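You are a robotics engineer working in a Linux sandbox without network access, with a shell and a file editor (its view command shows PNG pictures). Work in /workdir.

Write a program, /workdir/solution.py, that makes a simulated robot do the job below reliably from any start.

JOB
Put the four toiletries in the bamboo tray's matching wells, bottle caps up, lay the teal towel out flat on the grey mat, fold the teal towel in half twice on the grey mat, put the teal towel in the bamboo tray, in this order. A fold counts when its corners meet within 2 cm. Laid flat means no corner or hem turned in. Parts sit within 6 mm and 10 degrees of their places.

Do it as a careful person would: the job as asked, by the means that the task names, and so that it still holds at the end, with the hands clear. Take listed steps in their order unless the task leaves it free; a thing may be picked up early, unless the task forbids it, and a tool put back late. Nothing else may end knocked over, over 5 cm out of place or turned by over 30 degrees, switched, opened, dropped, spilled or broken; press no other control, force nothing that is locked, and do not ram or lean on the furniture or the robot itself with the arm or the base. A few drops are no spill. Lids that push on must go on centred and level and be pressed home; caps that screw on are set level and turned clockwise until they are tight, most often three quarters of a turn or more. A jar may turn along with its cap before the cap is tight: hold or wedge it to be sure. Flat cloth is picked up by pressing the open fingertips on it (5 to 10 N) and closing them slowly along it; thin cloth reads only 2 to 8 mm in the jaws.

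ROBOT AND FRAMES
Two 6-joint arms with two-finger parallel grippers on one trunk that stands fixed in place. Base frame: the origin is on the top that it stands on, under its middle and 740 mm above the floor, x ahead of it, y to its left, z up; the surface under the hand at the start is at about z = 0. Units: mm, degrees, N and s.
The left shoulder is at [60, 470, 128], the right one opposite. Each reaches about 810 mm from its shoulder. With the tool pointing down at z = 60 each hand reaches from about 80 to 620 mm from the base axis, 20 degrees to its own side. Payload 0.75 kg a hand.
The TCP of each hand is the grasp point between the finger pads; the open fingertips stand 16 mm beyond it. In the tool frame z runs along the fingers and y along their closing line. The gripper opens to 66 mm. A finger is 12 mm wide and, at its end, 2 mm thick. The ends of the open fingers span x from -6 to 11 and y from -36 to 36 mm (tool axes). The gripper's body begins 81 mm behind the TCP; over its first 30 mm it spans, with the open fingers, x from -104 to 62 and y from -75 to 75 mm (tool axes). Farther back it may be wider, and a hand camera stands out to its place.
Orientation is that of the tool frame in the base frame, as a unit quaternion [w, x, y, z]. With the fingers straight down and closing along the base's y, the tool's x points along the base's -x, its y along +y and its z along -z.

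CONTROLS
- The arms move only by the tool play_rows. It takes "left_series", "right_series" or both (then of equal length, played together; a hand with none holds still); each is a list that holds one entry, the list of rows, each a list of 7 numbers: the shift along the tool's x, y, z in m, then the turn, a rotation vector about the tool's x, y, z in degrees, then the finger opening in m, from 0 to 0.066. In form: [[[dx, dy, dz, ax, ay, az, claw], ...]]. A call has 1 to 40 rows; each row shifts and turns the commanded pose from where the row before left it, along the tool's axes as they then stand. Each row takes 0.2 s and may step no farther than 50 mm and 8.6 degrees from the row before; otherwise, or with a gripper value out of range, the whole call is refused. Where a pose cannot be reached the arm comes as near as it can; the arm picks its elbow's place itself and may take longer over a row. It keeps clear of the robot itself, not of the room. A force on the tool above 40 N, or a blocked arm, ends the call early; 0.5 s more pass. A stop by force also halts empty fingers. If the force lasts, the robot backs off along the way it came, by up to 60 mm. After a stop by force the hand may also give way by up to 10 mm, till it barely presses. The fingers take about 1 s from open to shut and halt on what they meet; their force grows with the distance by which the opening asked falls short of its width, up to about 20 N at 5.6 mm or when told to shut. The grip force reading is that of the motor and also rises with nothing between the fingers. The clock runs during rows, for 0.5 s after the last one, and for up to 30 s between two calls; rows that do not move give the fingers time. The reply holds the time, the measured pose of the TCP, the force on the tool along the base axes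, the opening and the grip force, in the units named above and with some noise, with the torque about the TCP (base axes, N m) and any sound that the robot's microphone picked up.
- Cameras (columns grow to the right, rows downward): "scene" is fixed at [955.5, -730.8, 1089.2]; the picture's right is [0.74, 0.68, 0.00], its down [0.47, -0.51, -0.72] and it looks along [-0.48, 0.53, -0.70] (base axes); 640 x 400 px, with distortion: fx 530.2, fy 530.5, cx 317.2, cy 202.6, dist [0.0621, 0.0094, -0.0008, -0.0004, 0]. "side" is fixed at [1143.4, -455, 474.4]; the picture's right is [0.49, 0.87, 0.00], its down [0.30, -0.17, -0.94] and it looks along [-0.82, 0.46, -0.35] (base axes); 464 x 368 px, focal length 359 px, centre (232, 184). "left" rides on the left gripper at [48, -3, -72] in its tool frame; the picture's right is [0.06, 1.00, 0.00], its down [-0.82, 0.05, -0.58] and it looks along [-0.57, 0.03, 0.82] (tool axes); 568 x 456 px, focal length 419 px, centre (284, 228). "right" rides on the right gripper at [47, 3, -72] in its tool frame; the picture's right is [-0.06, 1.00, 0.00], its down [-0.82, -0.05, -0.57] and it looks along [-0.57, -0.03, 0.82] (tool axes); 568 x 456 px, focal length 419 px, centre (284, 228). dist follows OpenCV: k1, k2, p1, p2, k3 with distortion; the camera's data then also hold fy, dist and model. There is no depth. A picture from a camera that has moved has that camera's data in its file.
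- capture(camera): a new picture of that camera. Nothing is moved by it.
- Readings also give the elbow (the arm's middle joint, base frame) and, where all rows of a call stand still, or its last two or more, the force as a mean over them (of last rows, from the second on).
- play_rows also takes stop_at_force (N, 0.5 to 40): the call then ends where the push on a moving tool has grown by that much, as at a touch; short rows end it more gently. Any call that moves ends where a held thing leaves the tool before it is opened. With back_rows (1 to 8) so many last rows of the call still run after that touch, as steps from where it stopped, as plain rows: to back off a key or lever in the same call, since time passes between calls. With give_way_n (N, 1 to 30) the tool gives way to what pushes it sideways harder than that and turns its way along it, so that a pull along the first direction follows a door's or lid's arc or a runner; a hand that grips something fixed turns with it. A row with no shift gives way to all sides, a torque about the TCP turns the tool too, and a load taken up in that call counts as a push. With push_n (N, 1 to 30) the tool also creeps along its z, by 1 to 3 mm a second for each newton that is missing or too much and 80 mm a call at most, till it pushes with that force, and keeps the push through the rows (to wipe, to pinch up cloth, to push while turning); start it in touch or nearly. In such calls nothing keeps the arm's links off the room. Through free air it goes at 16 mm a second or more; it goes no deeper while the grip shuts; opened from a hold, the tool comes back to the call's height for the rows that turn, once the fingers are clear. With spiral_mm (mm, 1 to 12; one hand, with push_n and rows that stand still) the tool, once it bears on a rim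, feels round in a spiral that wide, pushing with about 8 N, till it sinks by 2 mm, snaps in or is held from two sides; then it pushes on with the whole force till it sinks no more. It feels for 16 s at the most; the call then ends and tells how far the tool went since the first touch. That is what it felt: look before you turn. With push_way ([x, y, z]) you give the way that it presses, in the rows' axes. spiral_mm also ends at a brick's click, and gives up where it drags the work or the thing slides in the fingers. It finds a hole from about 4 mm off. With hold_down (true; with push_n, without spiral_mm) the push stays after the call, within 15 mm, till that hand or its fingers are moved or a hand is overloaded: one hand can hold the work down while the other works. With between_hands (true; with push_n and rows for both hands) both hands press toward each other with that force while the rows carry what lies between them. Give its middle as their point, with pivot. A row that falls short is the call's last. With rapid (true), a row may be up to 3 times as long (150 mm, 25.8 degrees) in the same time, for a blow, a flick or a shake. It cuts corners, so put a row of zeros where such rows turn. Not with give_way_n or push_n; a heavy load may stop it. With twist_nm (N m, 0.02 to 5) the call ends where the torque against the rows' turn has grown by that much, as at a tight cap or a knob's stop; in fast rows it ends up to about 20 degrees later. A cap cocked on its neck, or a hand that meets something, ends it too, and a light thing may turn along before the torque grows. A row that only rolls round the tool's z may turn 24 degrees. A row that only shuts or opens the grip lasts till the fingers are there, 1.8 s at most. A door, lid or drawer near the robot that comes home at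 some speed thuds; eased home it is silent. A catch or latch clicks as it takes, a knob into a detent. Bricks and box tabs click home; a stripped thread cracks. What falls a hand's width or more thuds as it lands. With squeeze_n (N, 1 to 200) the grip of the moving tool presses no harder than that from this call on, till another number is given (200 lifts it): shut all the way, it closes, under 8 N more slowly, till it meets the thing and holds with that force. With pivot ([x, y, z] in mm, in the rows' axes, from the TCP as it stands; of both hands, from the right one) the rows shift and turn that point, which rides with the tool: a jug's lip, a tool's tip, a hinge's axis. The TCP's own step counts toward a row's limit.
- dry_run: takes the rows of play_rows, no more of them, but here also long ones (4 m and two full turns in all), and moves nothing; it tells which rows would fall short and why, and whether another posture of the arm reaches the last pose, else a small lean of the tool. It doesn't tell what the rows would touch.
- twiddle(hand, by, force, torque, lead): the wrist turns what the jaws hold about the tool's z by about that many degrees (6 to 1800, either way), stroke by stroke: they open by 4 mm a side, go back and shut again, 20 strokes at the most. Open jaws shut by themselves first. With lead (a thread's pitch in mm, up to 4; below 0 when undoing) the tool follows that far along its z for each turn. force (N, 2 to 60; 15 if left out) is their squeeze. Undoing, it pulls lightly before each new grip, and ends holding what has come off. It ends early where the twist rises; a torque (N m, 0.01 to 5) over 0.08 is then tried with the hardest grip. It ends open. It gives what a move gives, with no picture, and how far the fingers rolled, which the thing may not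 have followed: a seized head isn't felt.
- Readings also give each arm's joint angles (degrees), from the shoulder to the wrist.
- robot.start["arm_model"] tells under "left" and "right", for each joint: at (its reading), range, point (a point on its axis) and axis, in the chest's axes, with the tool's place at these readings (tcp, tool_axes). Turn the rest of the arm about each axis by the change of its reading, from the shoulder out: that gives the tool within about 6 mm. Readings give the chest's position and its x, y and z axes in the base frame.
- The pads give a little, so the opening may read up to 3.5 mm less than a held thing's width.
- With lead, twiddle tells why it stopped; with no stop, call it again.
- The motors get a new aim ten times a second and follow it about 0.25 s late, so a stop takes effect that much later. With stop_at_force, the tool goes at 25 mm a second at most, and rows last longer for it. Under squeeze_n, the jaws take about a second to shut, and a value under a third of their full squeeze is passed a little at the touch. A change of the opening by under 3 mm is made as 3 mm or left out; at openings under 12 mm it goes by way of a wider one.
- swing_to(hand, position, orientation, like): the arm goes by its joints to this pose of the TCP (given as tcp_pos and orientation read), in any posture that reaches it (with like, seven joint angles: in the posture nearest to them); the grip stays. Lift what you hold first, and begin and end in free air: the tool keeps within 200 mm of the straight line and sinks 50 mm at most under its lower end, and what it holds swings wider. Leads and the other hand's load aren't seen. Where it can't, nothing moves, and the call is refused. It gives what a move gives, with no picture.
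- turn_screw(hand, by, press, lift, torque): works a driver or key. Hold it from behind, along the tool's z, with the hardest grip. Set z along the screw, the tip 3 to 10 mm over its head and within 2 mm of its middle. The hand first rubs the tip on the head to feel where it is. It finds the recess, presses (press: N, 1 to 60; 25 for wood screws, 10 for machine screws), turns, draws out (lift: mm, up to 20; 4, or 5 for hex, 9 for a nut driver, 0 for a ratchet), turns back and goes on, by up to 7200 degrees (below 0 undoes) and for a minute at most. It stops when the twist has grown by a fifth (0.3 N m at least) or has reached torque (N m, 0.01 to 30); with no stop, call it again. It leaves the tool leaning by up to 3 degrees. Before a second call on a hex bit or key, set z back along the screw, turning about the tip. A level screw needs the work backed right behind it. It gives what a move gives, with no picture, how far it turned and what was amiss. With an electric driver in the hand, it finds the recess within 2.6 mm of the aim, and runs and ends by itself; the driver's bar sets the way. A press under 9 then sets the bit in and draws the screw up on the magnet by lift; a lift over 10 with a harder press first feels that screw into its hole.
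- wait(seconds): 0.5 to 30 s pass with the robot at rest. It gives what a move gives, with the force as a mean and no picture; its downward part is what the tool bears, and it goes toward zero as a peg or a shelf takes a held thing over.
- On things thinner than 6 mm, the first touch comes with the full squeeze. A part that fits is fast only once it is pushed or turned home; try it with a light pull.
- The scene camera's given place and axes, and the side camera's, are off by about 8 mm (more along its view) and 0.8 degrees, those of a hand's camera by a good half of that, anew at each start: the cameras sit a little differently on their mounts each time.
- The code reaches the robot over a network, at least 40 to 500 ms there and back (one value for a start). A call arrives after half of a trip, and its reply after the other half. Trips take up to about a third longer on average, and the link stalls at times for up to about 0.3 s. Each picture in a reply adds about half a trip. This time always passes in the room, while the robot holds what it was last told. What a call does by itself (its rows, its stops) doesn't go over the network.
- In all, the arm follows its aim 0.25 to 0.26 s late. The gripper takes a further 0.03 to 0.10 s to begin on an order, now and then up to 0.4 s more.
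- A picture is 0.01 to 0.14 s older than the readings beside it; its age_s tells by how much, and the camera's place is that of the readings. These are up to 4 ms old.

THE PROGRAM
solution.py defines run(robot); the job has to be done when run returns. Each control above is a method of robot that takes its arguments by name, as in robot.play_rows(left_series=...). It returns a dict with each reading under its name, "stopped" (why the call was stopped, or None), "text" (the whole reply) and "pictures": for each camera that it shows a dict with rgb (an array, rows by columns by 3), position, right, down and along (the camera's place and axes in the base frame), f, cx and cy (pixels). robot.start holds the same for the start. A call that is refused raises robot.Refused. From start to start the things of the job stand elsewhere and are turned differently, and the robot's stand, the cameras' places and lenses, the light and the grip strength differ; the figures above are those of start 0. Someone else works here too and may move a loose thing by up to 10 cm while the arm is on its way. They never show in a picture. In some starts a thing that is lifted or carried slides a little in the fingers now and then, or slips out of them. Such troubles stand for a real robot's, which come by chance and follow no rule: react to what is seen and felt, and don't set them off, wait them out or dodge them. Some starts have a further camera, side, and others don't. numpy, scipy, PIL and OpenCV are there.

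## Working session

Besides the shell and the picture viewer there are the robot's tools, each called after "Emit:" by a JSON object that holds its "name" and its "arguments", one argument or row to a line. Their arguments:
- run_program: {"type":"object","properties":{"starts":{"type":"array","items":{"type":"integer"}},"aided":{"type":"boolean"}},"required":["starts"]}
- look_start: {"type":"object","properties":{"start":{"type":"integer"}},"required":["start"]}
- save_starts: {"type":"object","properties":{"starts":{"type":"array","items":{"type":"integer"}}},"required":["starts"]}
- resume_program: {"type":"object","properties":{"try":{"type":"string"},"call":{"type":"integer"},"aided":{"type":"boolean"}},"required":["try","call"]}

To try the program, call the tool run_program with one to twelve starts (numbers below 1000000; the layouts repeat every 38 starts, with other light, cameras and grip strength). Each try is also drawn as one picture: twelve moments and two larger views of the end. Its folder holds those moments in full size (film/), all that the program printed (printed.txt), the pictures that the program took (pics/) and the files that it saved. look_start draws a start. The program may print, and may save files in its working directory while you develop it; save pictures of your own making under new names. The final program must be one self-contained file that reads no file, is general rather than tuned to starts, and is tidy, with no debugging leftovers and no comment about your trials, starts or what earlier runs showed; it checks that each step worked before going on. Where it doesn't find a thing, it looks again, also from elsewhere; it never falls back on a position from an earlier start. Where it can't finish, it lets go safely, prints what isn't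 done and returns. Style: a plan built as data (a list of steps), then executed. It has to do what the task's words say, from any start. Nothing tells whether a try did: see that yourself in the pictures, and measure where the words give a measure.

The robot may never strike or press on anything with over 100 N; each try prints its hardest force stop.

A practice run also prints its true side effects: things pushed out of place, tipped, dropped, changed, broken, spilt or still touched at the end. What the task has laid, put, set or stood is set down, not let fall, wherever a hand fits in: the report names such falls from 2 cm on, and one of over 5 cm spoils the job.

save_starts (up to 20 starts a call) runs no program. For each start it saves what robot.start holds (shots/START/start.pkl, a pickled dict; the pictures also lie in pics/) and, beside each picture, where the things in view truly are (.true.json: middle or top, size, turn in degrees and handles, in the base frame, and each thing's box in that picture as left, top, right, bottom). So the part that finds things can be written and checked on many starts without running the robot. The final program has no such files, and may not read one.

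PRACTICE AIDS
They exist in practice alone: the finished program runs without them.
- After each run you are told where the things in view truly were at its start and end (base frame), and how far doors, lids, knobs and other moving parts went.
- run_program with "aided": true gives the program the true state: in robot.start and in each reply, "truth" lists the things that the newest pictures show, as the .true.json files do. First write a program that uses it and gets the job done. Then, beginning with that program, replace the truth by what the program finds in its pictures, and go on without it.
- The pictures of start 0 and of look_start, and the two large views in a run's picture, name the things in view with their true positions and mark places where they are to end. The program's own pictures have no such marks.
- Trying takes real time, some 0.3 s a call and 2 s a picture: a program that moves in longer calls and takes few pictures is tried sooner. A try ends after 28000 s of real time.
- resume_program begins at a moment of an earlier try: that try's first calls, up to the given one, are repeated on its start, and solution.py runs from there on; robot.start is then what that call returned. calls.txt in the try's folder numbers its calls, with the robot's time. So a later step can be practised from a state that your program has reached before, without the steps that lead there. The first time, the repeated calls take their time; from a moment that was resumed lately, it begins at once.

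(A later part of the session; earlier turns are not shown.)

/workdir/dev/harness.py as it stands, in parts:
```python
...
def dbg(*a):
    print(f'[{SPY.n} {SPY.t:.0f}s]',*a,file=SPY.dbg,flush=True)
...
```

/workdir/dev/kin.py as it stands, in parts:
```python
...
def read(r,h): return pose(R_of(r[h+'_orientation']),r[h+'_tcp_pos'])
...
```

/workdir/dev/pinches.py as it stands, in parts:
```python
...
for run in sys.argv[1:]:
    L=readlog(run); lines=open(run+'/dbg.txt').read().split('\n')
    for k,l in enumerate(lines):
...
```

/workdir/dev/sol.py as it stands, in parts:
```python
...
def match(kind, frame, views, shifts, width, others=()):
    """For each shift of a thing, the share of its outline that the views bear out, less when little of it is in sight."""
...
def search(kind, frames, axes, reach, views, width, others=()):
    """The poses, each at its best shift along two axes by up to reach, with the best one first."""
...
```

View /workdir/view/a.png

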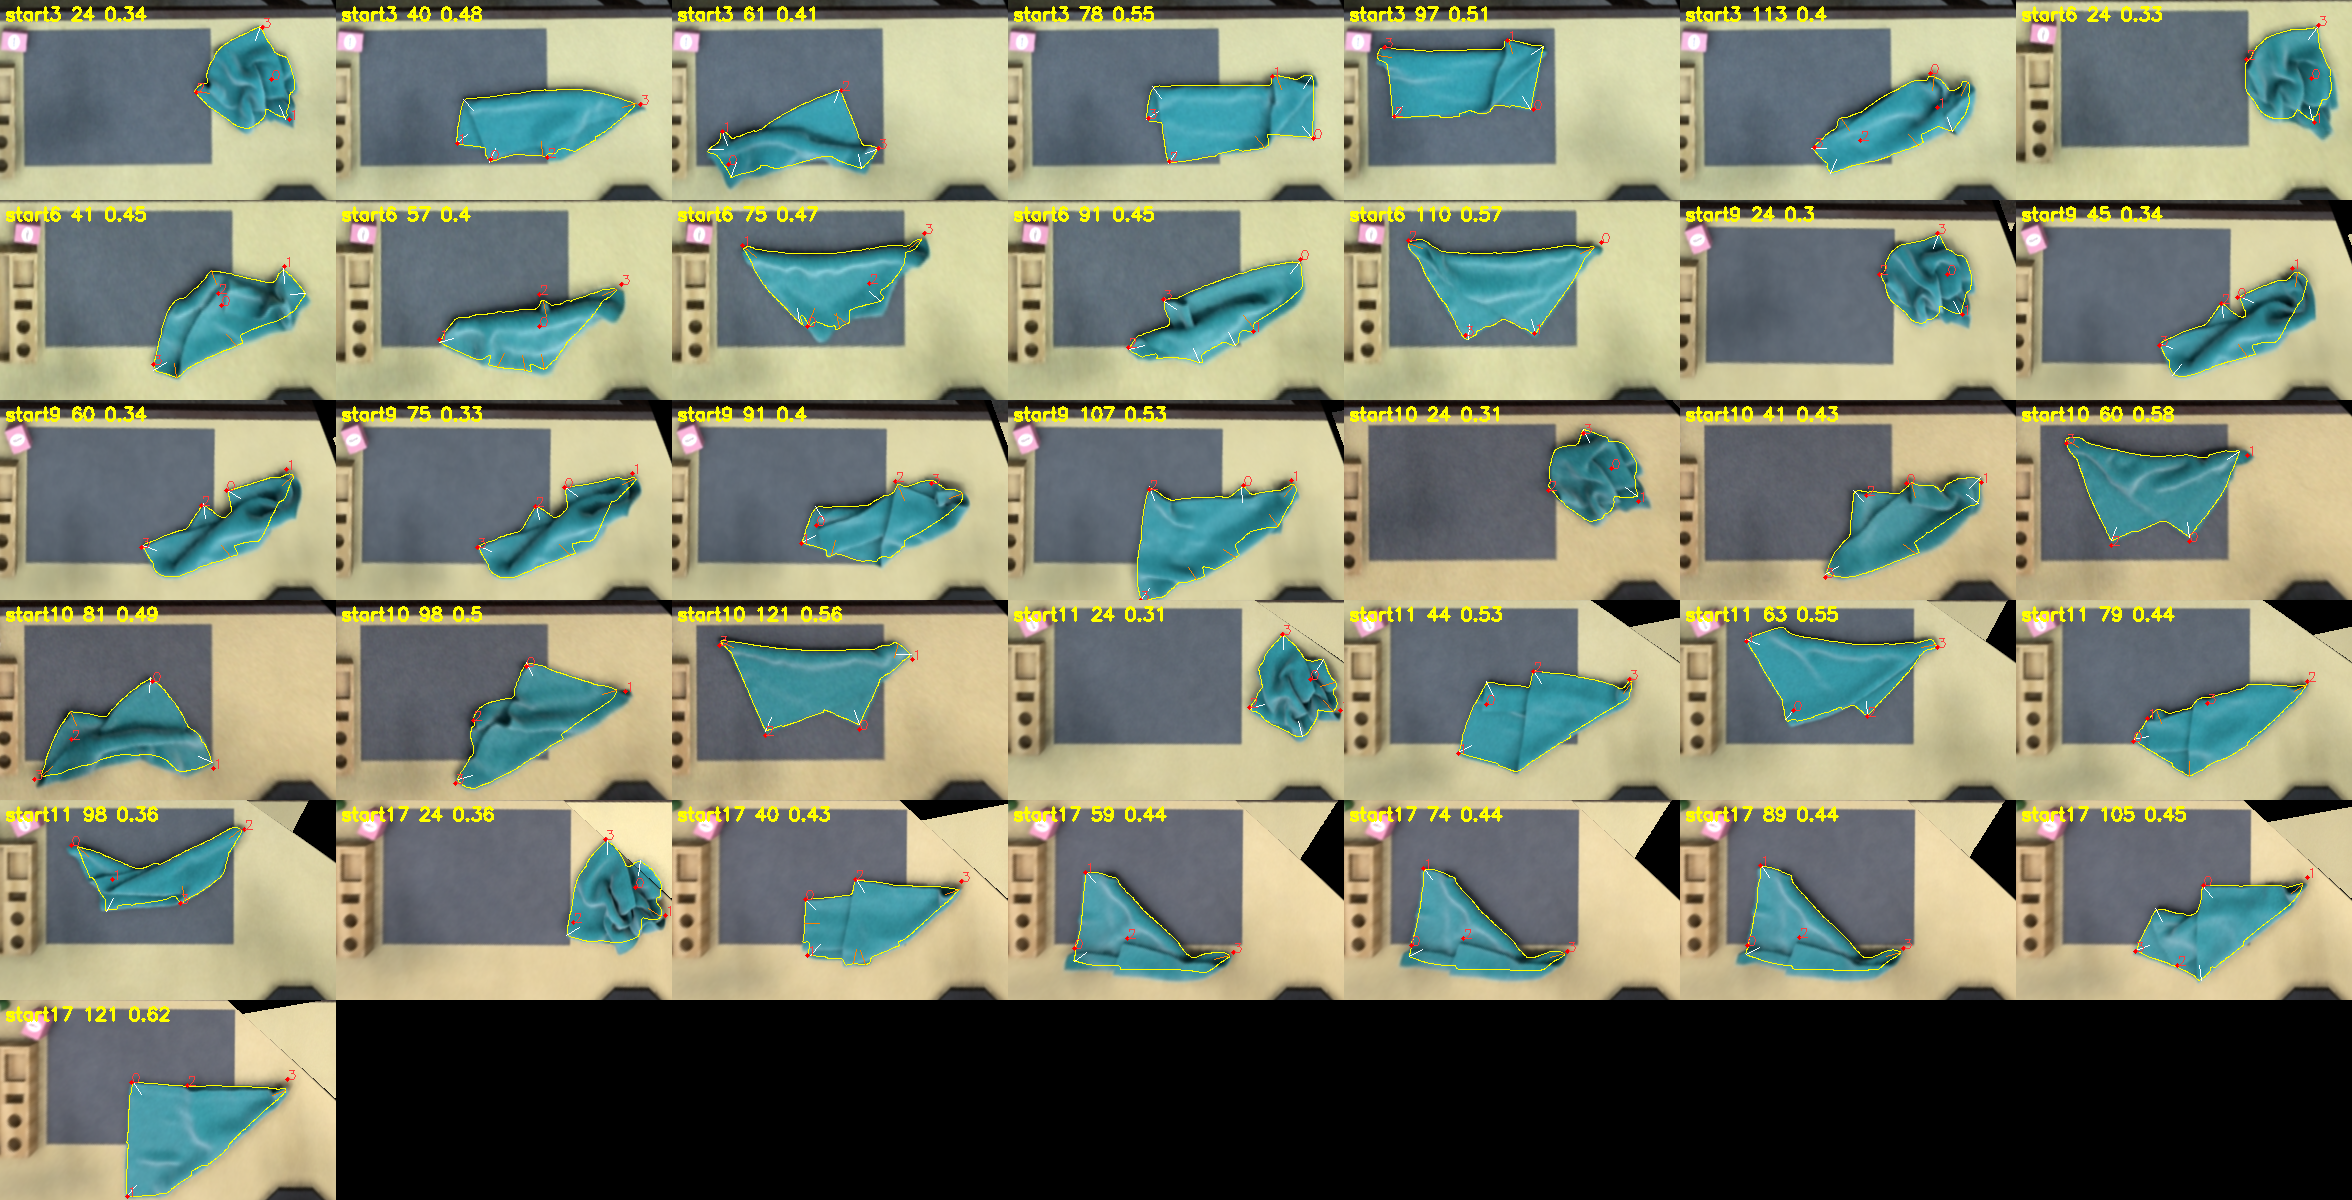

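```bash
cd /workdir && python3 - <<'E'
import re,glob,cv2,numpy as np,os
# find film frames in which a spread is under way (after "gaps")
out=[]
for run in sorted(glob.glob('runs/027_*')):
    L=open(run+'/dbg.txt').read().splitlines(); ev=[]; mv=None
    for l in L:
        m=re.match(r'\[(\d+) (\d+)s\] (\w+) ?(.*)',l)
        if not m: continue
        t=int(m[2])
        if m[3]=='MOVE': mv=m[4]
        if m[3]=='gaps': ev.append((t,mv,m[4]))
    for f in sorted(os.listdir(run+'/film')):
        t=int(re.search(r'_(\d+)s',f)[1])
        for t0,mv,g in ev:
            if t0+2<=t<=t0+12 and mv!='draw': out.append((run,f,t-t0,mv,g))
for o in out: print(o)
ims=[]
for run,f,dt,mv,g in out[:20]:
    im=cv2.imread(f'{run}/film/{f}'); print(im.shape) if not ims else 0
    cv2.putText(im,f'{run[9:]} {f} +{dt} {mv} {g}'[:60],(5,20),0,0.6,(0,0,255),2); ims.append(im)
while len(ims)%4: ims.append(np.zeros_like(ims[0]))
cv2.imwrite('view/b.png',np.vstack([np.hstack(ims[i:i+4]) for i in range(0,len(ims),4)]))
E
```

```text
('runs/027_start10', '05_105s.png', 11, 'diagonal', '4.3 4.6')
('runs/027_start11', '06_116s.png', 5, 'diagonal', '3.7 5.9')
('runs/027_start11', '10_208s.png', 11, 'diagonal', '4.8 6.3')
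('runs/027_start13', '08_157s.png', 4, 'spread 1', '3.2 4.2')
('runs/027_start13', '10_211s.png', 10, 'spread -1', '4.4 4.2')
('runs/027_start14', '05_106s.png', 5, 'spread -1', '3.5 7.0')
('runs/027_start14', '07_156s.png', 11, 'spread 1', '4.5 3.2')
('runs/027_start14', '10_243s.png', 12, 'spread 1', '4.2 3.8')
('runs/027_start15', '05_97s.png', 6, 'spread -1', '4.7 4.7')
('runs/027_start15', '10_229s.png', 11, 'spread 1', '4.0 4.5')
('runs/027_start2', '05_107s.png', 5, 'spread -1', '3.2 10.9')
('runs/027_start2', '07_155s.png', 10, 'diagonal', '4.5 6.7')
('runs/027_start2', '10_244s.png', 12, 'diagonal', '4.2 6.2')
('runs/027_start24', '05_104s.png', 10, 'spread 1', '6.8 6.5')
('runs/027_start24', '10_215s.png', 5, 'diagonal', '7.1 4.1')
('runs/027_start28', '05_103s.png', 11, 'diagonal', '4.2 3.9')
('runs/027_start28', '07_142s.png', 10, 'spread -1', '3.9 7.0')
('runs/027_start6', '10_223s.png', 11, 'diagonal', '4.4 4.2')
(400, 640, 3)
```

View /workdir/view/b.png

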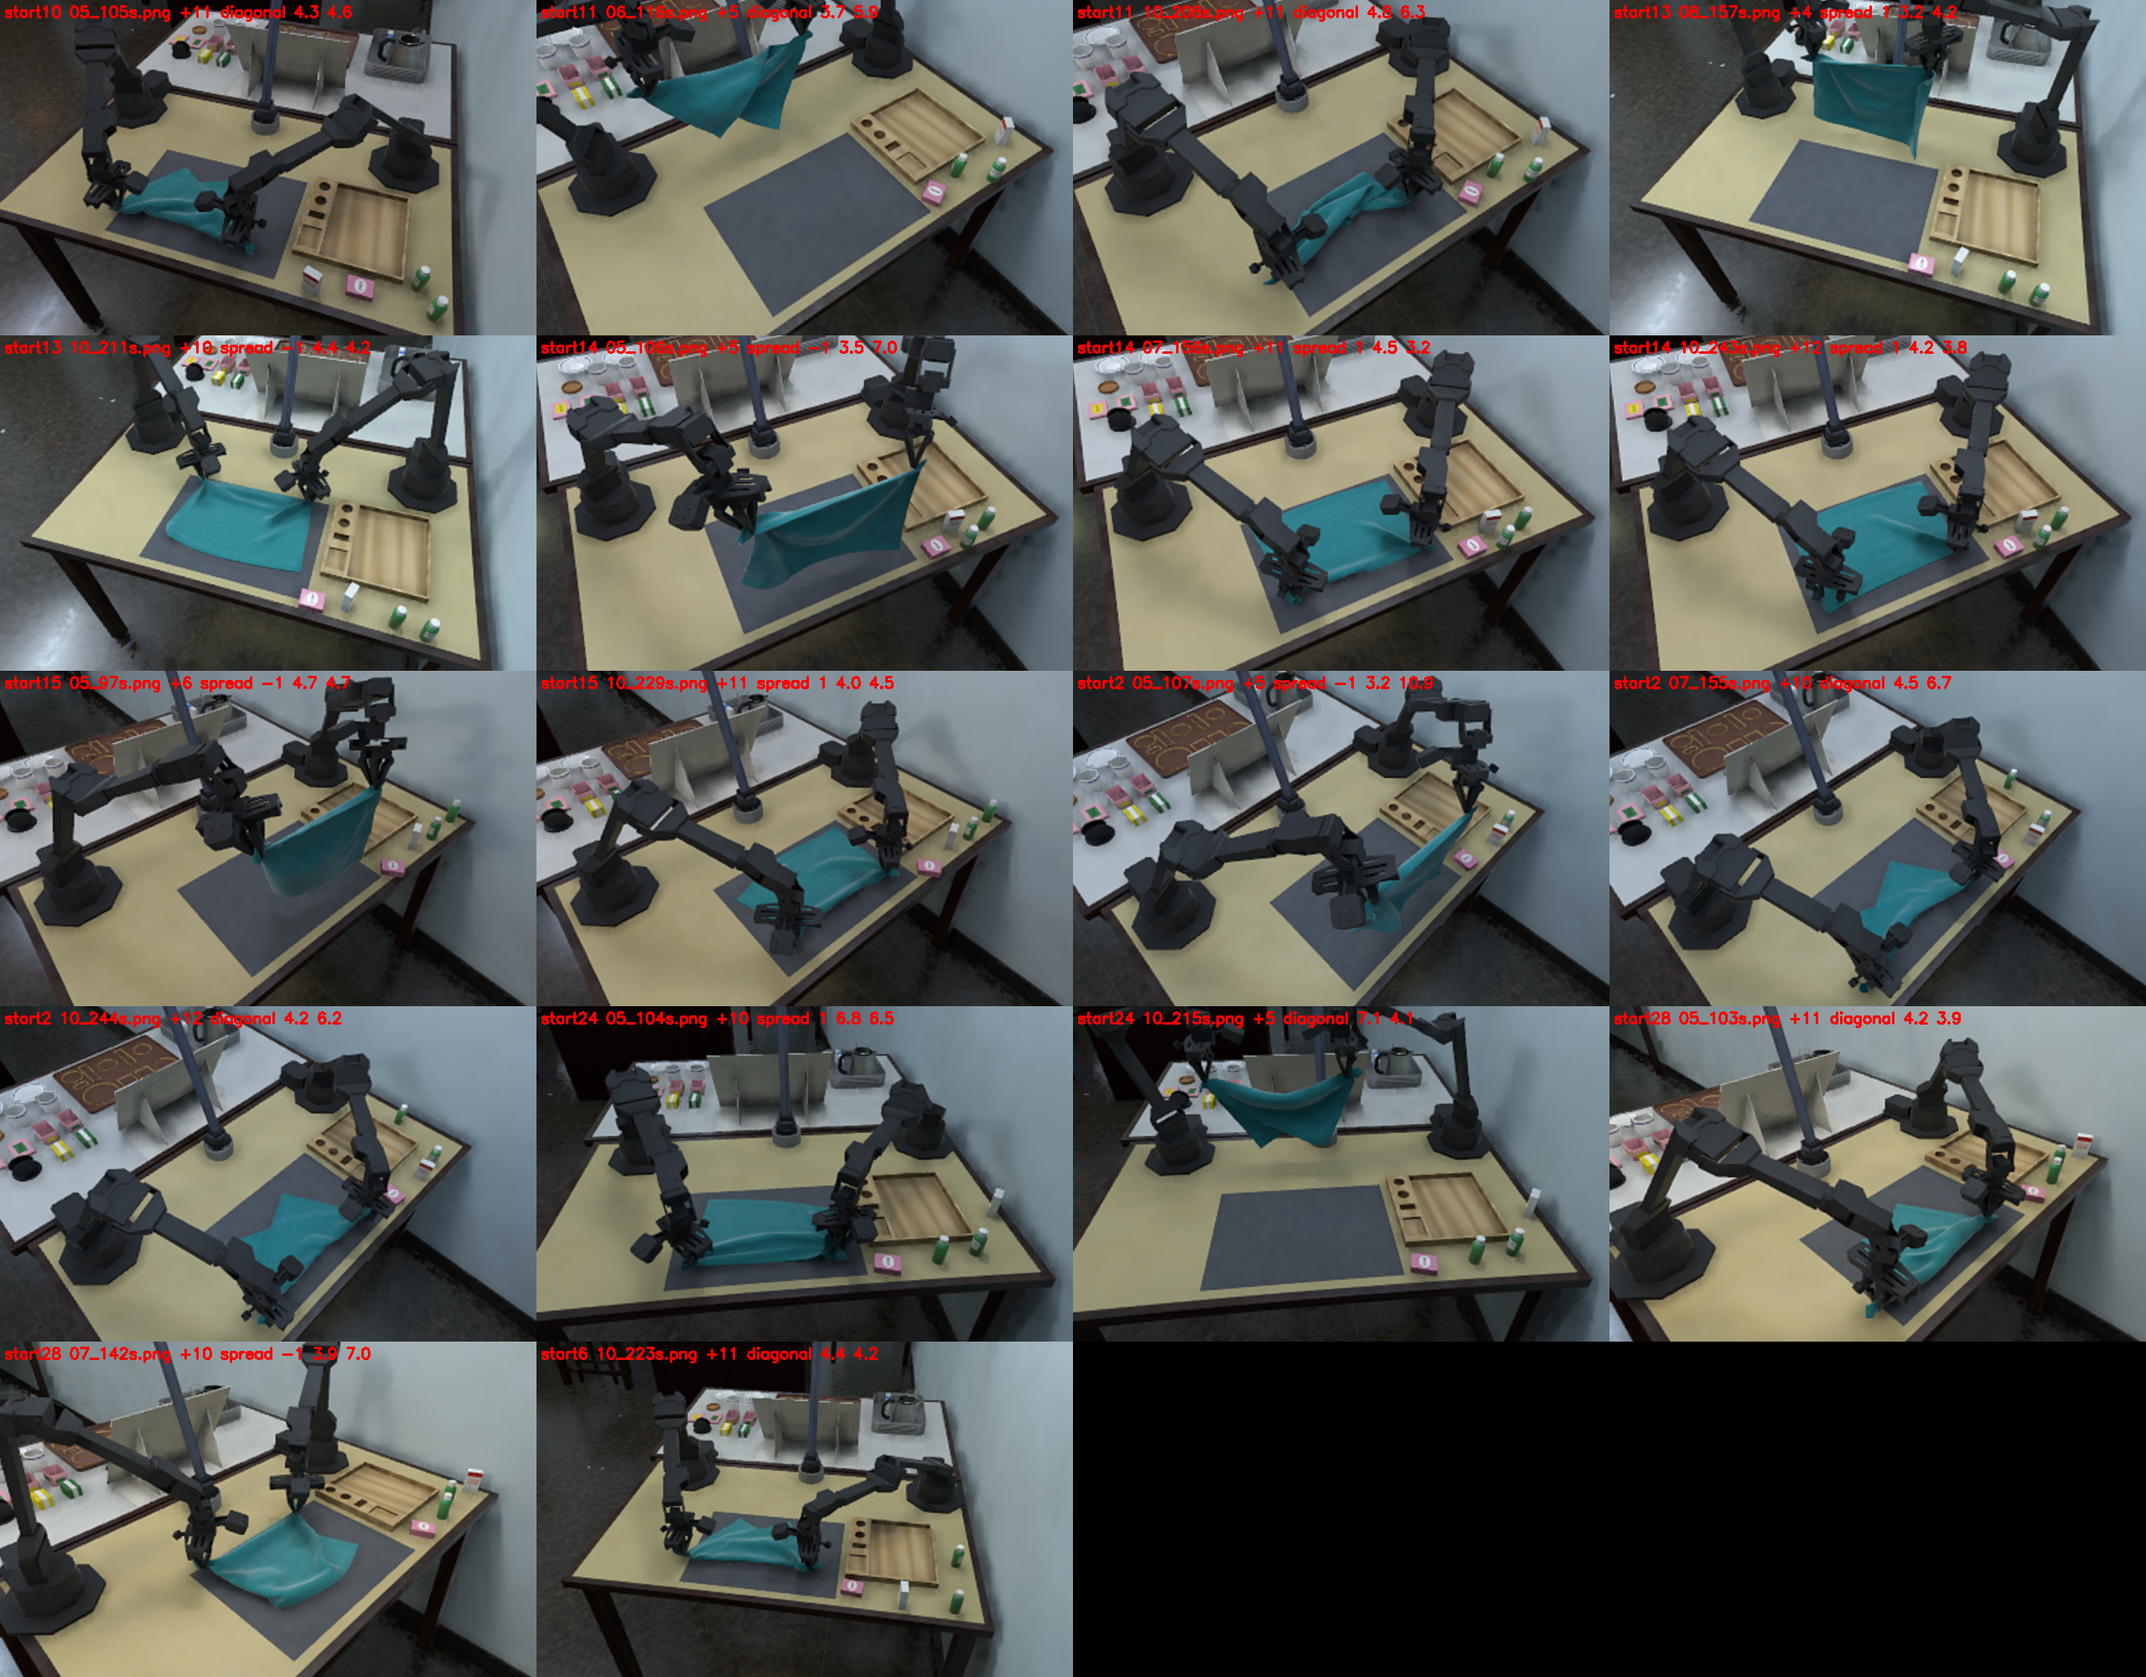

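```bash
cd /workdir && grep -n -B8 -A3 "STOP" runs/027_start17/dbg.txt | cut -c1-200 | sed -n 1,70p; cat src/20_arm.py; cat dev/exp_w2.py
```

```text
16-[51 84s] gaps 4.4 4.7
17-[61 103s] look open 0.44 top 37.0 own [[257, 103, 20], [447, 76, 5], [283, -29, 14], [247, -294, 11]] seen [(240, -284, 39), (450, 75, 89), (225, 103, 97)]
18-[61 103s] edge [449.7  74.7] [ 239.7 -284.1] [np.True_, np.False_] 1 0.84
19-[61 103s] MOVE spread 1
20-[61 103s] pinch left [421.  50.   0.] [ 0.  0. -1.] 180 right [ 230. -247.    0.] [ 0.  0. -1.] 180
21-[64 113s] pressed [0.9 0.4 2.3] [-1.1 -1.2 -0.1]
22-[64 113s] shut left 49.1 15.4
23-[66 121s] shut right 50.2 11.3
24:[67 124s] STOP stopped in row 5 (right hand): the held thing left the tool; the commanded pose is now the measured one
25-[67 124s] shut right 12.0 3.4
26:[69 127s] STOP stopped in row 3 (left hand): the held thing left the tool; the commanded pose is now the measured one
27-[69 127s] FAILED stopped in row 3 (left hand): the held thing left the tool; the commanded pose is now the measured one
28-[76 136s] look open 0.44 top 37.0 own [[265, 101, 23], [458, 70, 8], [283, -30, 14], [251, -291, 9]] seen [(244, -283, 30), (460, 70, 77), (237, 104, 102)]
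29-[76 136s] edge [460.   69.6] [ 243.9 -282.9] [np.True_, np.False_] 1 0.83
30-[76 136s] MOVE spread 1
31-[76 136s] pinch left [430.  46.   0.] [ 0.  0. -1.] 180 right [ 234. -246.    0.] [ 0.  0. -1.] 180
32-[79 146s] pressed [ 0.3 -0.6  2.4] [-0.1 -1.2 -0.3]
33-[79 146s] shut left 49.4 15.3
34-[81 150s] shut right 50.2 16.3
35:[84 154s] STOP stopped in row 3 (left hand): the held thing left the tool; the commanded pose is now the measured one
36-[84 154s] FAILED stopped in row 3 (left hand): the held thing left the tool; the commanded pose is now the measured one
37-[91 164s] look open 0.44 top 38.0 own [[266, 100, 27], [464, 68, 9], [284, -31, 14], [258, -289, 9]] seen [(248, -283, 27), (465, 66, 83), (242, 103, 100)]
38-[91 164s] edge [464.7  65.9] [ 248.4 -283. ] [np.True_, np.False_] 1 0.8
--
41-[94 171s] pressed [1.6 0.4 3.9]
42-[94 171s] shut right 49.4 14.7
43-[97 177s] gaps 4.4
44-[107 196s] look open 0.45 top 34.0 own [[414, -199, 4], [434, -460, 21], [215, -134, 9], [251, -29, 8]] seen [(418, -448, 45), (253, -31, 91), (414, -198, 97), (177, -194, 100), (358, -81, 103)]
45-[107 196s] MOVE draw
46-[107 196s] pinch right [266. -66.   0.] [ 0.  0. -1.] 0
47-[110 205s] pressed [-0.7  1.5  2.9]
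48-[110 205s] shut right 49.9 16.4
49:[111 208s] STOP stopped in row 5 (right hand): the held thing left the tool; the commanded pose is now the measured one
50-[111 208s] shut right 10.4 2.4
51-[113 211s] gaps 3.6
52-[123 230s] look open 0.62 top 31.0 own [[423, -60, 4], [137, -49, 3], [414, -200, 3], [429, -449, 27]] seen [(403, -446, 44), (137, -48, 88), (423, -65, 99)]

# ---------------------------------------------------------------- arms

UPPER_ARM = np.array([59.55, 0.0, 300.0])
FOREARM = 300.0
WRIST_TO_TCP = 199.75
FINGER_TIP = 16.0
OPEN = 66.0
JOINT_RANGE = np.radians([[-120, 120], [-30, 68], [6, 170], [-120, 120], [8, 124], [-171, 171]])
ROW_TIME = 0.2
STIFFNESS = np.array([300.0, 300.0, 280.0, 70.0, 70.0, 70.0])  # N m per radian
PALM = [[x, y, -96] for x in (-86, -42, 0, 44) for y in (-57, -19, 19, 57)] + [[52, 0, -75]]
TIP = pose(np.eye(3), [4.0, 0.0, FINGER_TIP])  # the middle between the fingertips, in the tool frame


class Arm:
    """Kinematics of one arm, with the errors of its readings and the lag of its soft joints."""

    def __init__(self, hand, start):
        self.hand = hand
        self.sense = -1.0 if hand == "left" else 1.0
        self.shoulder = np.add(start["arm_model"][hand]["point"][1], start["chest position"]).round()
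        self.errors = np.zeros(18)  # joint zeros, then shift and turn of the camera's mount and of the arm's foot
        self.take(start)
        self.command, self.push, self.led = self.joints.copy(), 0.0, np.zeros(6)
        self.opening = min(self.gap, OPEN)
        self.given_mount = inverse(self.read_pose) @ given_camera_pose(start["pictures"][hand])

    def take(self, reply):
        w, x, y, z = reply[self.hand + "_orientation"]
        self.read_pose = pose(Rotation.from_quat([x, y, z, w]).as_matrix(), reply[self.hand + "_tcp_pos"])
        self.gap, self.bearing = reply[self.hand + "_finger_gap"], reply[self.hand + "_wrist_force"][2]
        coarse = np.radians(np.delete(reply[self.hand + "_joint angles"], 2))
        slopes = np.column_stack([self.links(coarse + 1e-4 * axis)[2][:3, 3] - self.links(coarse)[2][:3, 3] for axis in np.eye(6)]) / 1e-4
        miss = self.read_pose[:3, 3] - self.links(coarse)[2][:3, 3]
        self.joints = coarse + slopes.T @ np.linalg.solve(slopes @ slopes.T + 200 ** 2 * np.eye(3), miss)  # the angles are read rounded

    def links(self, joints):
        """Elbow, wrist and tool pose as the motors would read them."""
        upper = spin(2, self.sense * joints[0]) @ spin(1, joints[1])
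        fore = upper @ spin(1, joints[2])
        tool = fore @ spin(2, self.sense * joints[3]) @ spin(1, joints[4]) @ spin(2, self.sense * joints[5])
        elbow = self.shoulder + upper @ UPPER_ARM
        wrist = elbow + fore[:, 2] * FOREARM
        return elbow, wrist, pose(tool, wrist + tool[:, 2] * WRIST_TO_TCP)

    def read_inverse(self, tool):
        """Joints, elbow up, at which the motors read this pose; None if it is too far."""
        wrist = tool[:3, 3] - tool[:3, 2] * WRIST_TO_TCP - self.shoulder
        upper, span = length(UPPER_ARM), length(wrist)
        cosine = (span ** 2 - upper ** 2 - FOREARM ** 2) / (2 * upper * FOREARM)
        if abs(cosine) > 1:
            return None
        bend, crank, swivel = np.arccos(cosine), np.arctan2(UPPER_ARM[0], UPPER_ARM[2]), np.arctan2(wrist[1], wrist[0])
        raised = np.arccos(wrist[2] / span) - np.arctan2(FOREARM * np.sin(bend), upper + FOREARM * cosine)
        rest = (spin(2, swivel) @ spin(1, raised + bend)).T @ tool[:3, :3]
        return np.array([self.sense * swivel, raised - crank, bend + crank, self.sense * np.arctan2(rest[1, 2], rest[0, 2]),
                         np.arccos(np.clip(rest[2, 2], -1, 1)), self.sense * np.arctan2(rest[2, 1], -rest[2, 0])])

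    def foot(self, errors):
        pivot = pose(np.eye(3), at_height(self.shoulder, 0))
        return pivot @ nudge(errors[12:]) @ inverse(pivot)

    def true_pose(self, joints, errors=None):
        errors = self.errors if errors is None else errors
        return self.foot(errors) @ self.links(joints + np.radians(errors[:6]))[2]

    def mount(self, errors=None):
        """The camera's pose in the tool frame."""
        return self.given_mount @ nudge((self.errors if errors is None else errors)[6:12])

    @property
    def pose(self):
        return self.true_pose(self.joints)

    @property
    def tip(self):
        return self.pose @ TIP

    def solve(self, tool):
        """Readings at which the tool truly has this pose; None if the arm cannot take it."""
        joints = self.read_inverse(inverse(self.foot(self.errors)) @ tool)
        if joints is None:
            return None
        joints = joints - np.radians(self.errors[:6])
        inside = np.all(joints > JOINT_RANGE[:, 0]) and np.all(joints < JOINT_RANGE[:, 1])
        return joints if inside and joints[2] > np.radians(22) else None

    def leant(self, position, rotation, most=90, spare=2):
        """The tool pose with the fingertips at a position and this rotation, leant to or from the shoulder as little as the arm needs."""
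        axis = along(heading(np.subtract(position, self.shoulder)) - 90.0)
        for lean in sorted(range(-most, most + 1, 2), key=abs):
            tools = [pose(turn((lean + more) * axis) @ rotation, position) @ inverse(TIP) for more in (0, -spare, spare)]
            if all(joints is not None and abs(joints[3]) < np.radians(95) for joints in map(self.solve, tools)):
                return tools[0]
        raise Failed(f"the {self.hand} hand cannot reach {np.round(position)}")

    def raised(self, tool, height):
        """A tool pose with its fingertips brought to a height."""
        return self.leant(at_height((tool @ TIP)[:3, 3], height), tool[:3, :3])

    def track(self, poses):
        """Readings along a way through poses: the fingertips go straight where they can, the tool turns as the joints do."""
        track = [self.joints]
        for tool in poses:
            first, last = track[-1], self.solve(tool)
            if last is None:
                raise Failed(f"the {self.hand} hand cannot reach {tool[:3, 3].round()}")
            shares = np.linspace(0, 1, 13)[1:]
            curved = [first + share * (last - first) for share in shares]
            start, end = (self.true_pose(first) @ TIP)[:3, 3], (tool @ TIP)[:3, 3]
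            straight = [self.solve(pose(self.true_pose(joints)[:3, :3], start + share * (end - start)) @ inverse(TIP))
                        for share, joints in zip(shares, curved)]
            track += straight if all(joints is not None and np.abs(joints - other).max() < 0.6
                                     for joints, other in zip(straight, curved)) else curved
        return np.array(track)

    def balls(self, joints):
        """Middles and radii of balls that fill the forearm and the hand."""
        elbow, wrist, tool = self.links(joints)
        spine = np.r_[np.linspace(elbow, wrist, 8), carry(tool, [[0, 0, -155], [0, 0, -110], [0, 0, -45], [0, 0, -10]])]
        return np.r_[spine, carry(tool, PALM)], np.r_[np.full(len(spine), 48.0), np.full(len(PALM), 24.0)]

    def softness(self, joints):
        """How far weight pulls each joint from its command, and how far friction lets it lag."""
        out = length((self.links(joints)[1] - self.shoulder)[:2])
        return np.radians([[0, 0.00235 * out, 0.47, 0, 0, 0], [0.14, 0.2 + 0.0014 * out, 0.48, 0.15, 0.28, 0.17]])

    def flex(self, joints, push):
        """How far beyond its reading each joint has to be commanded for the fingertips to push down with a force."""
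        def height(values):
            return carry(self.links(values)[2], TIP[:3, 3])[2]
        return np.array([height(joints) - height(joints + 1e-4 * axis) for axis in np.eye(6)]) * 10 * push / STIFFNESS

    def commands(self, path, push=0.0):
        """Joint commands that lead the soft joints, against weight and friction, along a path of readings."""
        sag, friction = self.softness(self.joints)
        lead = self.command - self.joints + sag - self.flex(self.joints, self.push)
        extra = np.zeros(6)  # how much more than expected a joint lags in the way that it was last led
        if self.push:
            lead = np.clip(lead, -friction, friction)
        else:
            surplus = lead - np.where(self.led, self.led * friction, np.clip(lead, -friction, friction))
            extra = np.clip(surplus / 2, -0.004, 0.004) * np.abs(self.led)
            self.command, lead = self.command - surplus + extra, lead - surplus + extra
        last, result = self.joints, []
        for index, joints in enumerate(path):
            sag, friction = self.softness(joints)
            low, high = -friction + extra * (self.led < 0), friction + extra * (self.led > 0)
            lead = np.clip(lead + 12 * (joints - last), low, high)
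            result.append(joints - sag + lead + (self.flex(joints, push) if push and index >= len(path) - 2 else 0))
            last = joints
        self.push, self.led = push, (1.0 * (lead > high - 1e-4) - (lead < low + 1e-4)) * (push == 0)
        return result

    def stopped(self):
        """After a stop, the command is the measured pose."""
        self.command, self.led = self.joints.copy(), np.zeros(6)

    def rows(self, commands, openings):
        poses = [self.links(joints)[2] for joints in [self.command] + commands]
        steps = [inverse(a) @ b for a, b in zip(poses, poses[1:])]
        return [[float(v) for v in (*step[:3, 3] / 1000, *turn_of(step[:3, :3]), opening / 1000)]
                for step, opening in zip(steps, openings)]


class Rig:
    """Moves the two arms in true coordinates and takes pictures."""

    def __init__(self, robot):
        self.robot = robot
        self.arms = {hand: Arm(hand, robot.start) for hand in HANDS}
        self.scene_error = np.zeros(6)

    def take(self, reply):
        for arm in self.arms.values():
            arm.take(reply)
        return reply

    def move(self, ways, speed=200.0, openings=None, rest=0, push=0.0, **options):
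        """Takes each hand through its poses (as many for each), in step; returns why it stopped, or None."""
        tracks = {hand: self.arms[hand].track(way if isinstance(way, list) else [way]) for hand, way in ways.items()}
        self.keep_apart(tracks)
        tools = [[self.arms[hand].links(joints)[2] for joints in track] for hand, track in tracks.items()]
        times = np.max([[max(length(b[:3, 3] - a[:3, 3]) / speed, length(turn_of(a[:3, :3].T @ b[:3, :3])) / 34, 1e-6)
                         for a, b in zip(series, series[1:])] for series in tools], axis=0)
        times = np.r_[0, np.cumsum(times)]
        count = int(np.ceil(times[-1] / ROW_TIME + 1.2))
        pace = np.minimum(1, np.minimum(np.arange(count) + 1.0, count - np.arange(count) - 0.4) / 2)
        marks = np.r_[np.cumsum(pace) / pace.sum(), np.ones(rest)] * times[-1]
        paths = {hand: np.column_stack([np.interp(marks, times, column) for column in track.T]) for hand, track in tracks.items()}
        return self.play({hand: self.arms[hand].commands(path, push) for hand, path in paths.items()}, openings, **options)

    def room_between(self, joints):
        """The least distance between the two arms at these readings; an arm without any stands where it is."""
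        (left, left_radii), (right, right_radii) = (arm.balls(joints.get(hand, arm.joints)) for hand, arm in self.arms.items())
        return (cdist(left, right) - left_radii[:, None] - right_radii).min()

    def keep_apart(self, tracks):
        rooms = [self.room_between(dict(zip(tracks, joints))) for joints in list(zip(*tracks.values()))[::3]]
        if min(rooms) < min(rooms[0] - 1, 5):
            raise Failed("the arms would meet")

    def press(self, hands, push):
        """Bears down with a force on what the fingertips touch."""
        self.play({hand: self.arms[hand].commands([self.arms[hand].joints] * 2, push) for hand in hands})

    def play(self, commands, openings=None, **options):
        while True:
            long = [index for hand, series in commands.items() for index, row in enumerate(self.arms[hand].rows(series, np.zeros(len(series))))
                    if length(row[:3]) > 0.049 or length(row[3:6]) > 8.4]
            if not long:
                break
            commands = {hand: series[:long[0]] + [(([self.arms[hand].command] + series)[long[0]] + series[long[0]]) / 2] + series[long[0]:]
                        for hand, series in commands.items()}
        rows = {}
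        for hand, series in commands.items():
            arm = self.arms[hand]
            final = (openings or {}).get(hand, arm.opening)
            rows[hand] = arm.rows(series, np.linspace(arm.opening, final, len(series) + 1)[1:])
            arm.opening = final
        count = len(next(iter(rows.values())))
        for part in np.array_split(np.arange(count), int(np.ceil(count / 40))):
            series = {hand + "_series": [[rows[hand][i] for i in part]] for hand in rows}
            reply = self.take(self.robot.play_rows(**series, **options))
            stopped = reply["stopped"] or next((f"{name}: {reply[name]}" for name in reply if "out of reach" in name), None)
            for hand in rows:
                self.arms[hand].command = commands[hand][part[-1]]
                if stopped:
                    self.arms[hand].stopped()
            if stopped:
                return stopped
        return None

    def grip(self, openings, seconds=0.2, **options):
        """Works the fingers while the arms stand still."""
        count = max(1, round(seconds / ROW_TIME))
        return self.play({hand: [self.arms[hand].command] * count for hand in openings}, openings, **options)

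    def look(self, camera):
        return View(self, camera, self.robot.capture(camera=camera)["pictures"][camera])

class Enough(Exception): pass
def run(robot):
    robot=Spy(robot); g=Rig(robot); robot.rig=g
    try:
        sv=survey_table(g); keep(g,sv,'cal.pkl'); T=Towel(g,sv); dbg('mat',sv.mat_place)
        flat=T.is_flat
        def limited(o):
            f=flat(o)
            if SPY.t>215 and not (f and T.on_mat(o)): raise Enough()
            return f
        T.is_flat=limited; o=None
        for k in range(5):
            try:
                o=T.lay_flat(); keep(g,sv,'flat.pkl'); break
            except Failed as f:
                dbg('FAILED',f); T.hands.put_down()
        quad_note(o)
        for step,z,name in ((T.fold_along,4,'once'),(T.fold_across,8,'twice'),(T.pack,14,'packed')):
            dbg('MOVE',name)
            step(o); o=T.look(z); quad_note(o); keep(g,sv,name+'.pkl')
    except Enough: keep(g,sv,'end.pkl')
    except Failed as f: dbg('FAILED',f)
    except Exception: dbg(_tb.format_exc())
```

```bash
cd /workdir && cat dev/calls.py | head -30; python3 dev/calls.py runs/027_start17 63 71 | cut -c1-250; python3 dev/calls.py runs/027_start17 79 86 | cut -c1-250; grep -n "STOP\|FAILED\|shut\|gaps" runs/027_start9/dbg.txt | cut -c1-150
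```

```text
import sys; sys.path.insert(0,'/workdir/dev')
from off import *
L=readlog(sys.argv[1]); t=None
for i in range(int(sys.argv[2])-1,int(sys.argv[3])+1):
    n,kw,d=L[i]
    if 'time_s' not in d: continue
    rows={h:kw[h+'_series'][0] for h in HANDS if h+'_series' in kw}
    print(i,n,d['time_s'],'rows',[(h[0],len(r),round(r[-1][6]*1000)) for h,r in rows.items()],*[(h[0],d[h+'_tcp_pos'][2],'gap',d[h+'_finger_gap'],'F',d[h+'_wrist_force'][2],'g',d[h+'_grip_force']) for h in HANDS],(d['stopped'] or '')[:40])
62 play_rows 109.7 rows [('l', 25, 50), ('r', 25, 50)] ('l', 52.8, 'gap', 51.7, 'F', 4.3, 'g', 0.1) ('r', 54.8, 'gap', 50.4, 'F', 5.9, 'g', 0.1) 
63 play_rows 110.9 rows [('l', 3, 50), ('r', 3, 50)] ('l', 25.0, 'gap', 51.7, 'F', 2.2, 'g', 0.2) ('r', 26.6, 'gap', 50.4, 'F', 4.5, 'g', 0.1) 
64 play_rows 112.8 rows [('l', 4, 50), ('r', 4, 50)] ('l', 17.4, 'gap', 49.1, 'F', 15.4, 'g', 1.1) ('r', 14.7, 'gap', 50.2, 'F', 11.9, 'g', 0.0) 
65 play_rows 115.2 rows [('l', 5, 12)] ('l', 17.4, 'gap', 11.2, 'F', 12.9, 'g', 3.0) ('r', 14.6, 'gap', 50.2, 'F', 12.1, 'g', 0.0) 
66 play_rows 120.7 rows [('l', 1, 0)] ('l', 17.8, 'gap', 3.1, 'F', 11.7, 'g', 8.3) ('r', 14.6, 'gap', 50.2, 'F', 11.3, 'g', 0.1) 
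67 play_rows 123.8 rows [('r', 5, 12)] ('l', 18.6, 'gap', 1.8, 'F', 4.5, 'g', 3.9) ('r', 14.9, 'gap', 12.0, 'F', 3.4, 'g', 0.5) stopped in row 5 (right hand): the held 
68 play_rows 125.2 rows [('r', 1, 0)] ('l', 18.9, 'gap', 1.3, 'F', 2.9, 'g', 2.6) ('r', 14.9, 'gap', 4.7, 'F', 4.0, 'g', 33.0) 
69 play_rows 126.8 rows [('l', 3, 0), ('r', 3, 0)] ('l', 54.2, 'gap', 0.8, 'F', 2.0, 'g', 0.0) ('r', 36.5, 'gap', 4.7, 'F', 0.2, 'g', 33.0) stopped in row 3 (left hand): the held t
70 play_rows 128.6 rows [('l', 2, 66), ('r', 2, 66)] ('l', 54.6, 'gap', 65.8, 'F', -0.9, 'g', 0.0) ('r', 36.3, 'gap', 65.8, 'F', 0.1, 'g', 0.0) 
71 play_rows 130.7 rows [('l', 7, 66), ('r', 7, 66)] ('l', 131.0, 'gap', 65.8, 'F', -5.7, 'g', 0.0) ('r', 126.5, 'gap', 65.8, 'F', -6.3, 'g', 0.2) 
78 play_rows 144.4 rows [('l', 3, 50), ('r', 3, 50)] ('l', 27.8, 'gap', 50.7, 'F', 4.3, 'g', 0.0) ('r', 26.9, 'gap', 50.7, 'F', 5.0, 'g', 0.0) 
79 play_rows 146.3 rows [('l', 4, 50), ('r', 4, 50)] ('l', 17.6, 'gap', 49.4, 'F', 15.3, 'g', 0.1) ('r', 14.6, 'gap', 50.2, 'F', 16.1, 'g', 0.0) 
80 play_rows 148.1 rows [('l', 5, 12)] ('l', 17.7, 'gap', 10.7, 'F', 11.1, 'g', 3.6) ('r', 14.6, 'gap', 50.2, 'F', 15.9, 'g', 0.1) 
81 play_rows 149.7 rows [('l', 1, 0)] ('l', 18.1, 'gap', 0.0, 'F', 12.6, 'g', 25.7) ('r', 14.6, 'gap', 50.2, 'F', 16.3, 'g', 0.0) 
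82 play_rows 151.8 rows [('r', 5, 12)] ('l', 18.2, 'gap', 0.0, 'F', 12.6, 'g', 25.2) ('r', 14.7, 'gap', 11.2, 'F', 10.5, 'g', 6.0) 
83 play_rows 152.8 rows [('r', 1, 0)] ('l', 18.2, 'gap', 0.0, 'F', 11.5, 'g', 25.0) ('r', 14.7, 'gap', 6.0, 'F', 11.0, 'g', 19.4) 
84 play_rows 154.4 rows [('l', 3, 0), ('r', 3, 0)] ('l', 38.3, 'gap', 0.0, 'F', 1.5, 'g', 25.1) ('r', 35.2, 'gap', 5.2, 'F', 1.6, 'g', 33.7) stopped in row 3 (left hand): the held t
85 play_rows 156.2 rows [('l', 2, 66), ('r', 2, 66)] ('l', 37.3, 'gap', 66.0, 'F', 0.8, 'g', 0.0) ('r', 35.2, 'gap', 66.0, 'F', 0.1, 'g', 0.0) 
86 play_rows 158.2 rows [('l', 7, 66), ('r', 7, 66)] ('l', 134.6, 'gap', 66.0, 'F', -4.7, 'g', 0.0) ('r', 127.1, 'gap', 66.0, 'F', -7.8, 'g', 0.0) 
7:[30 50s] shut right 49.3 16.6
8:[31 52s] STOP stopped in row 2 (right hand): the held thing left the tool; the commanded pose is now the measured one
9:[34 56s] shut right 34.9 7.8
10:[37 60s] gaps 10.6
16:[50 94s] shut left 50.2 12.1
17:[52 98s] shut right 50.6 17.8
18:[53 100s] STOP stopped in row 5 (right hand): the held thing left the tool; the commanded pose is now the measured one
19:[53 100s] shut right 10.9 4.8
20:[55 103s] gaps 0.0 8.6
21:[55 103s] FAILED the left hand has no hold on the towel
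27:[65 121s] shut left 49.9 16.6
28:[67 126s] shut right 49.3 18.1
29:[70 133s] STOP stopped in row 3 (left hand): the held thing left the tool; the commanded pose is now the measured one
30:[70 133s] FAILED stopped in row 3 (left hand): the held thing left the tool; the commanded pose is now the measured one
36:[80 153s] shut right 49.9 15.9
37:[83 163s] gaps 4.5
42:[96 196s] shut right 49.3 16.2
43:[99 200s] gaps 4.5
```

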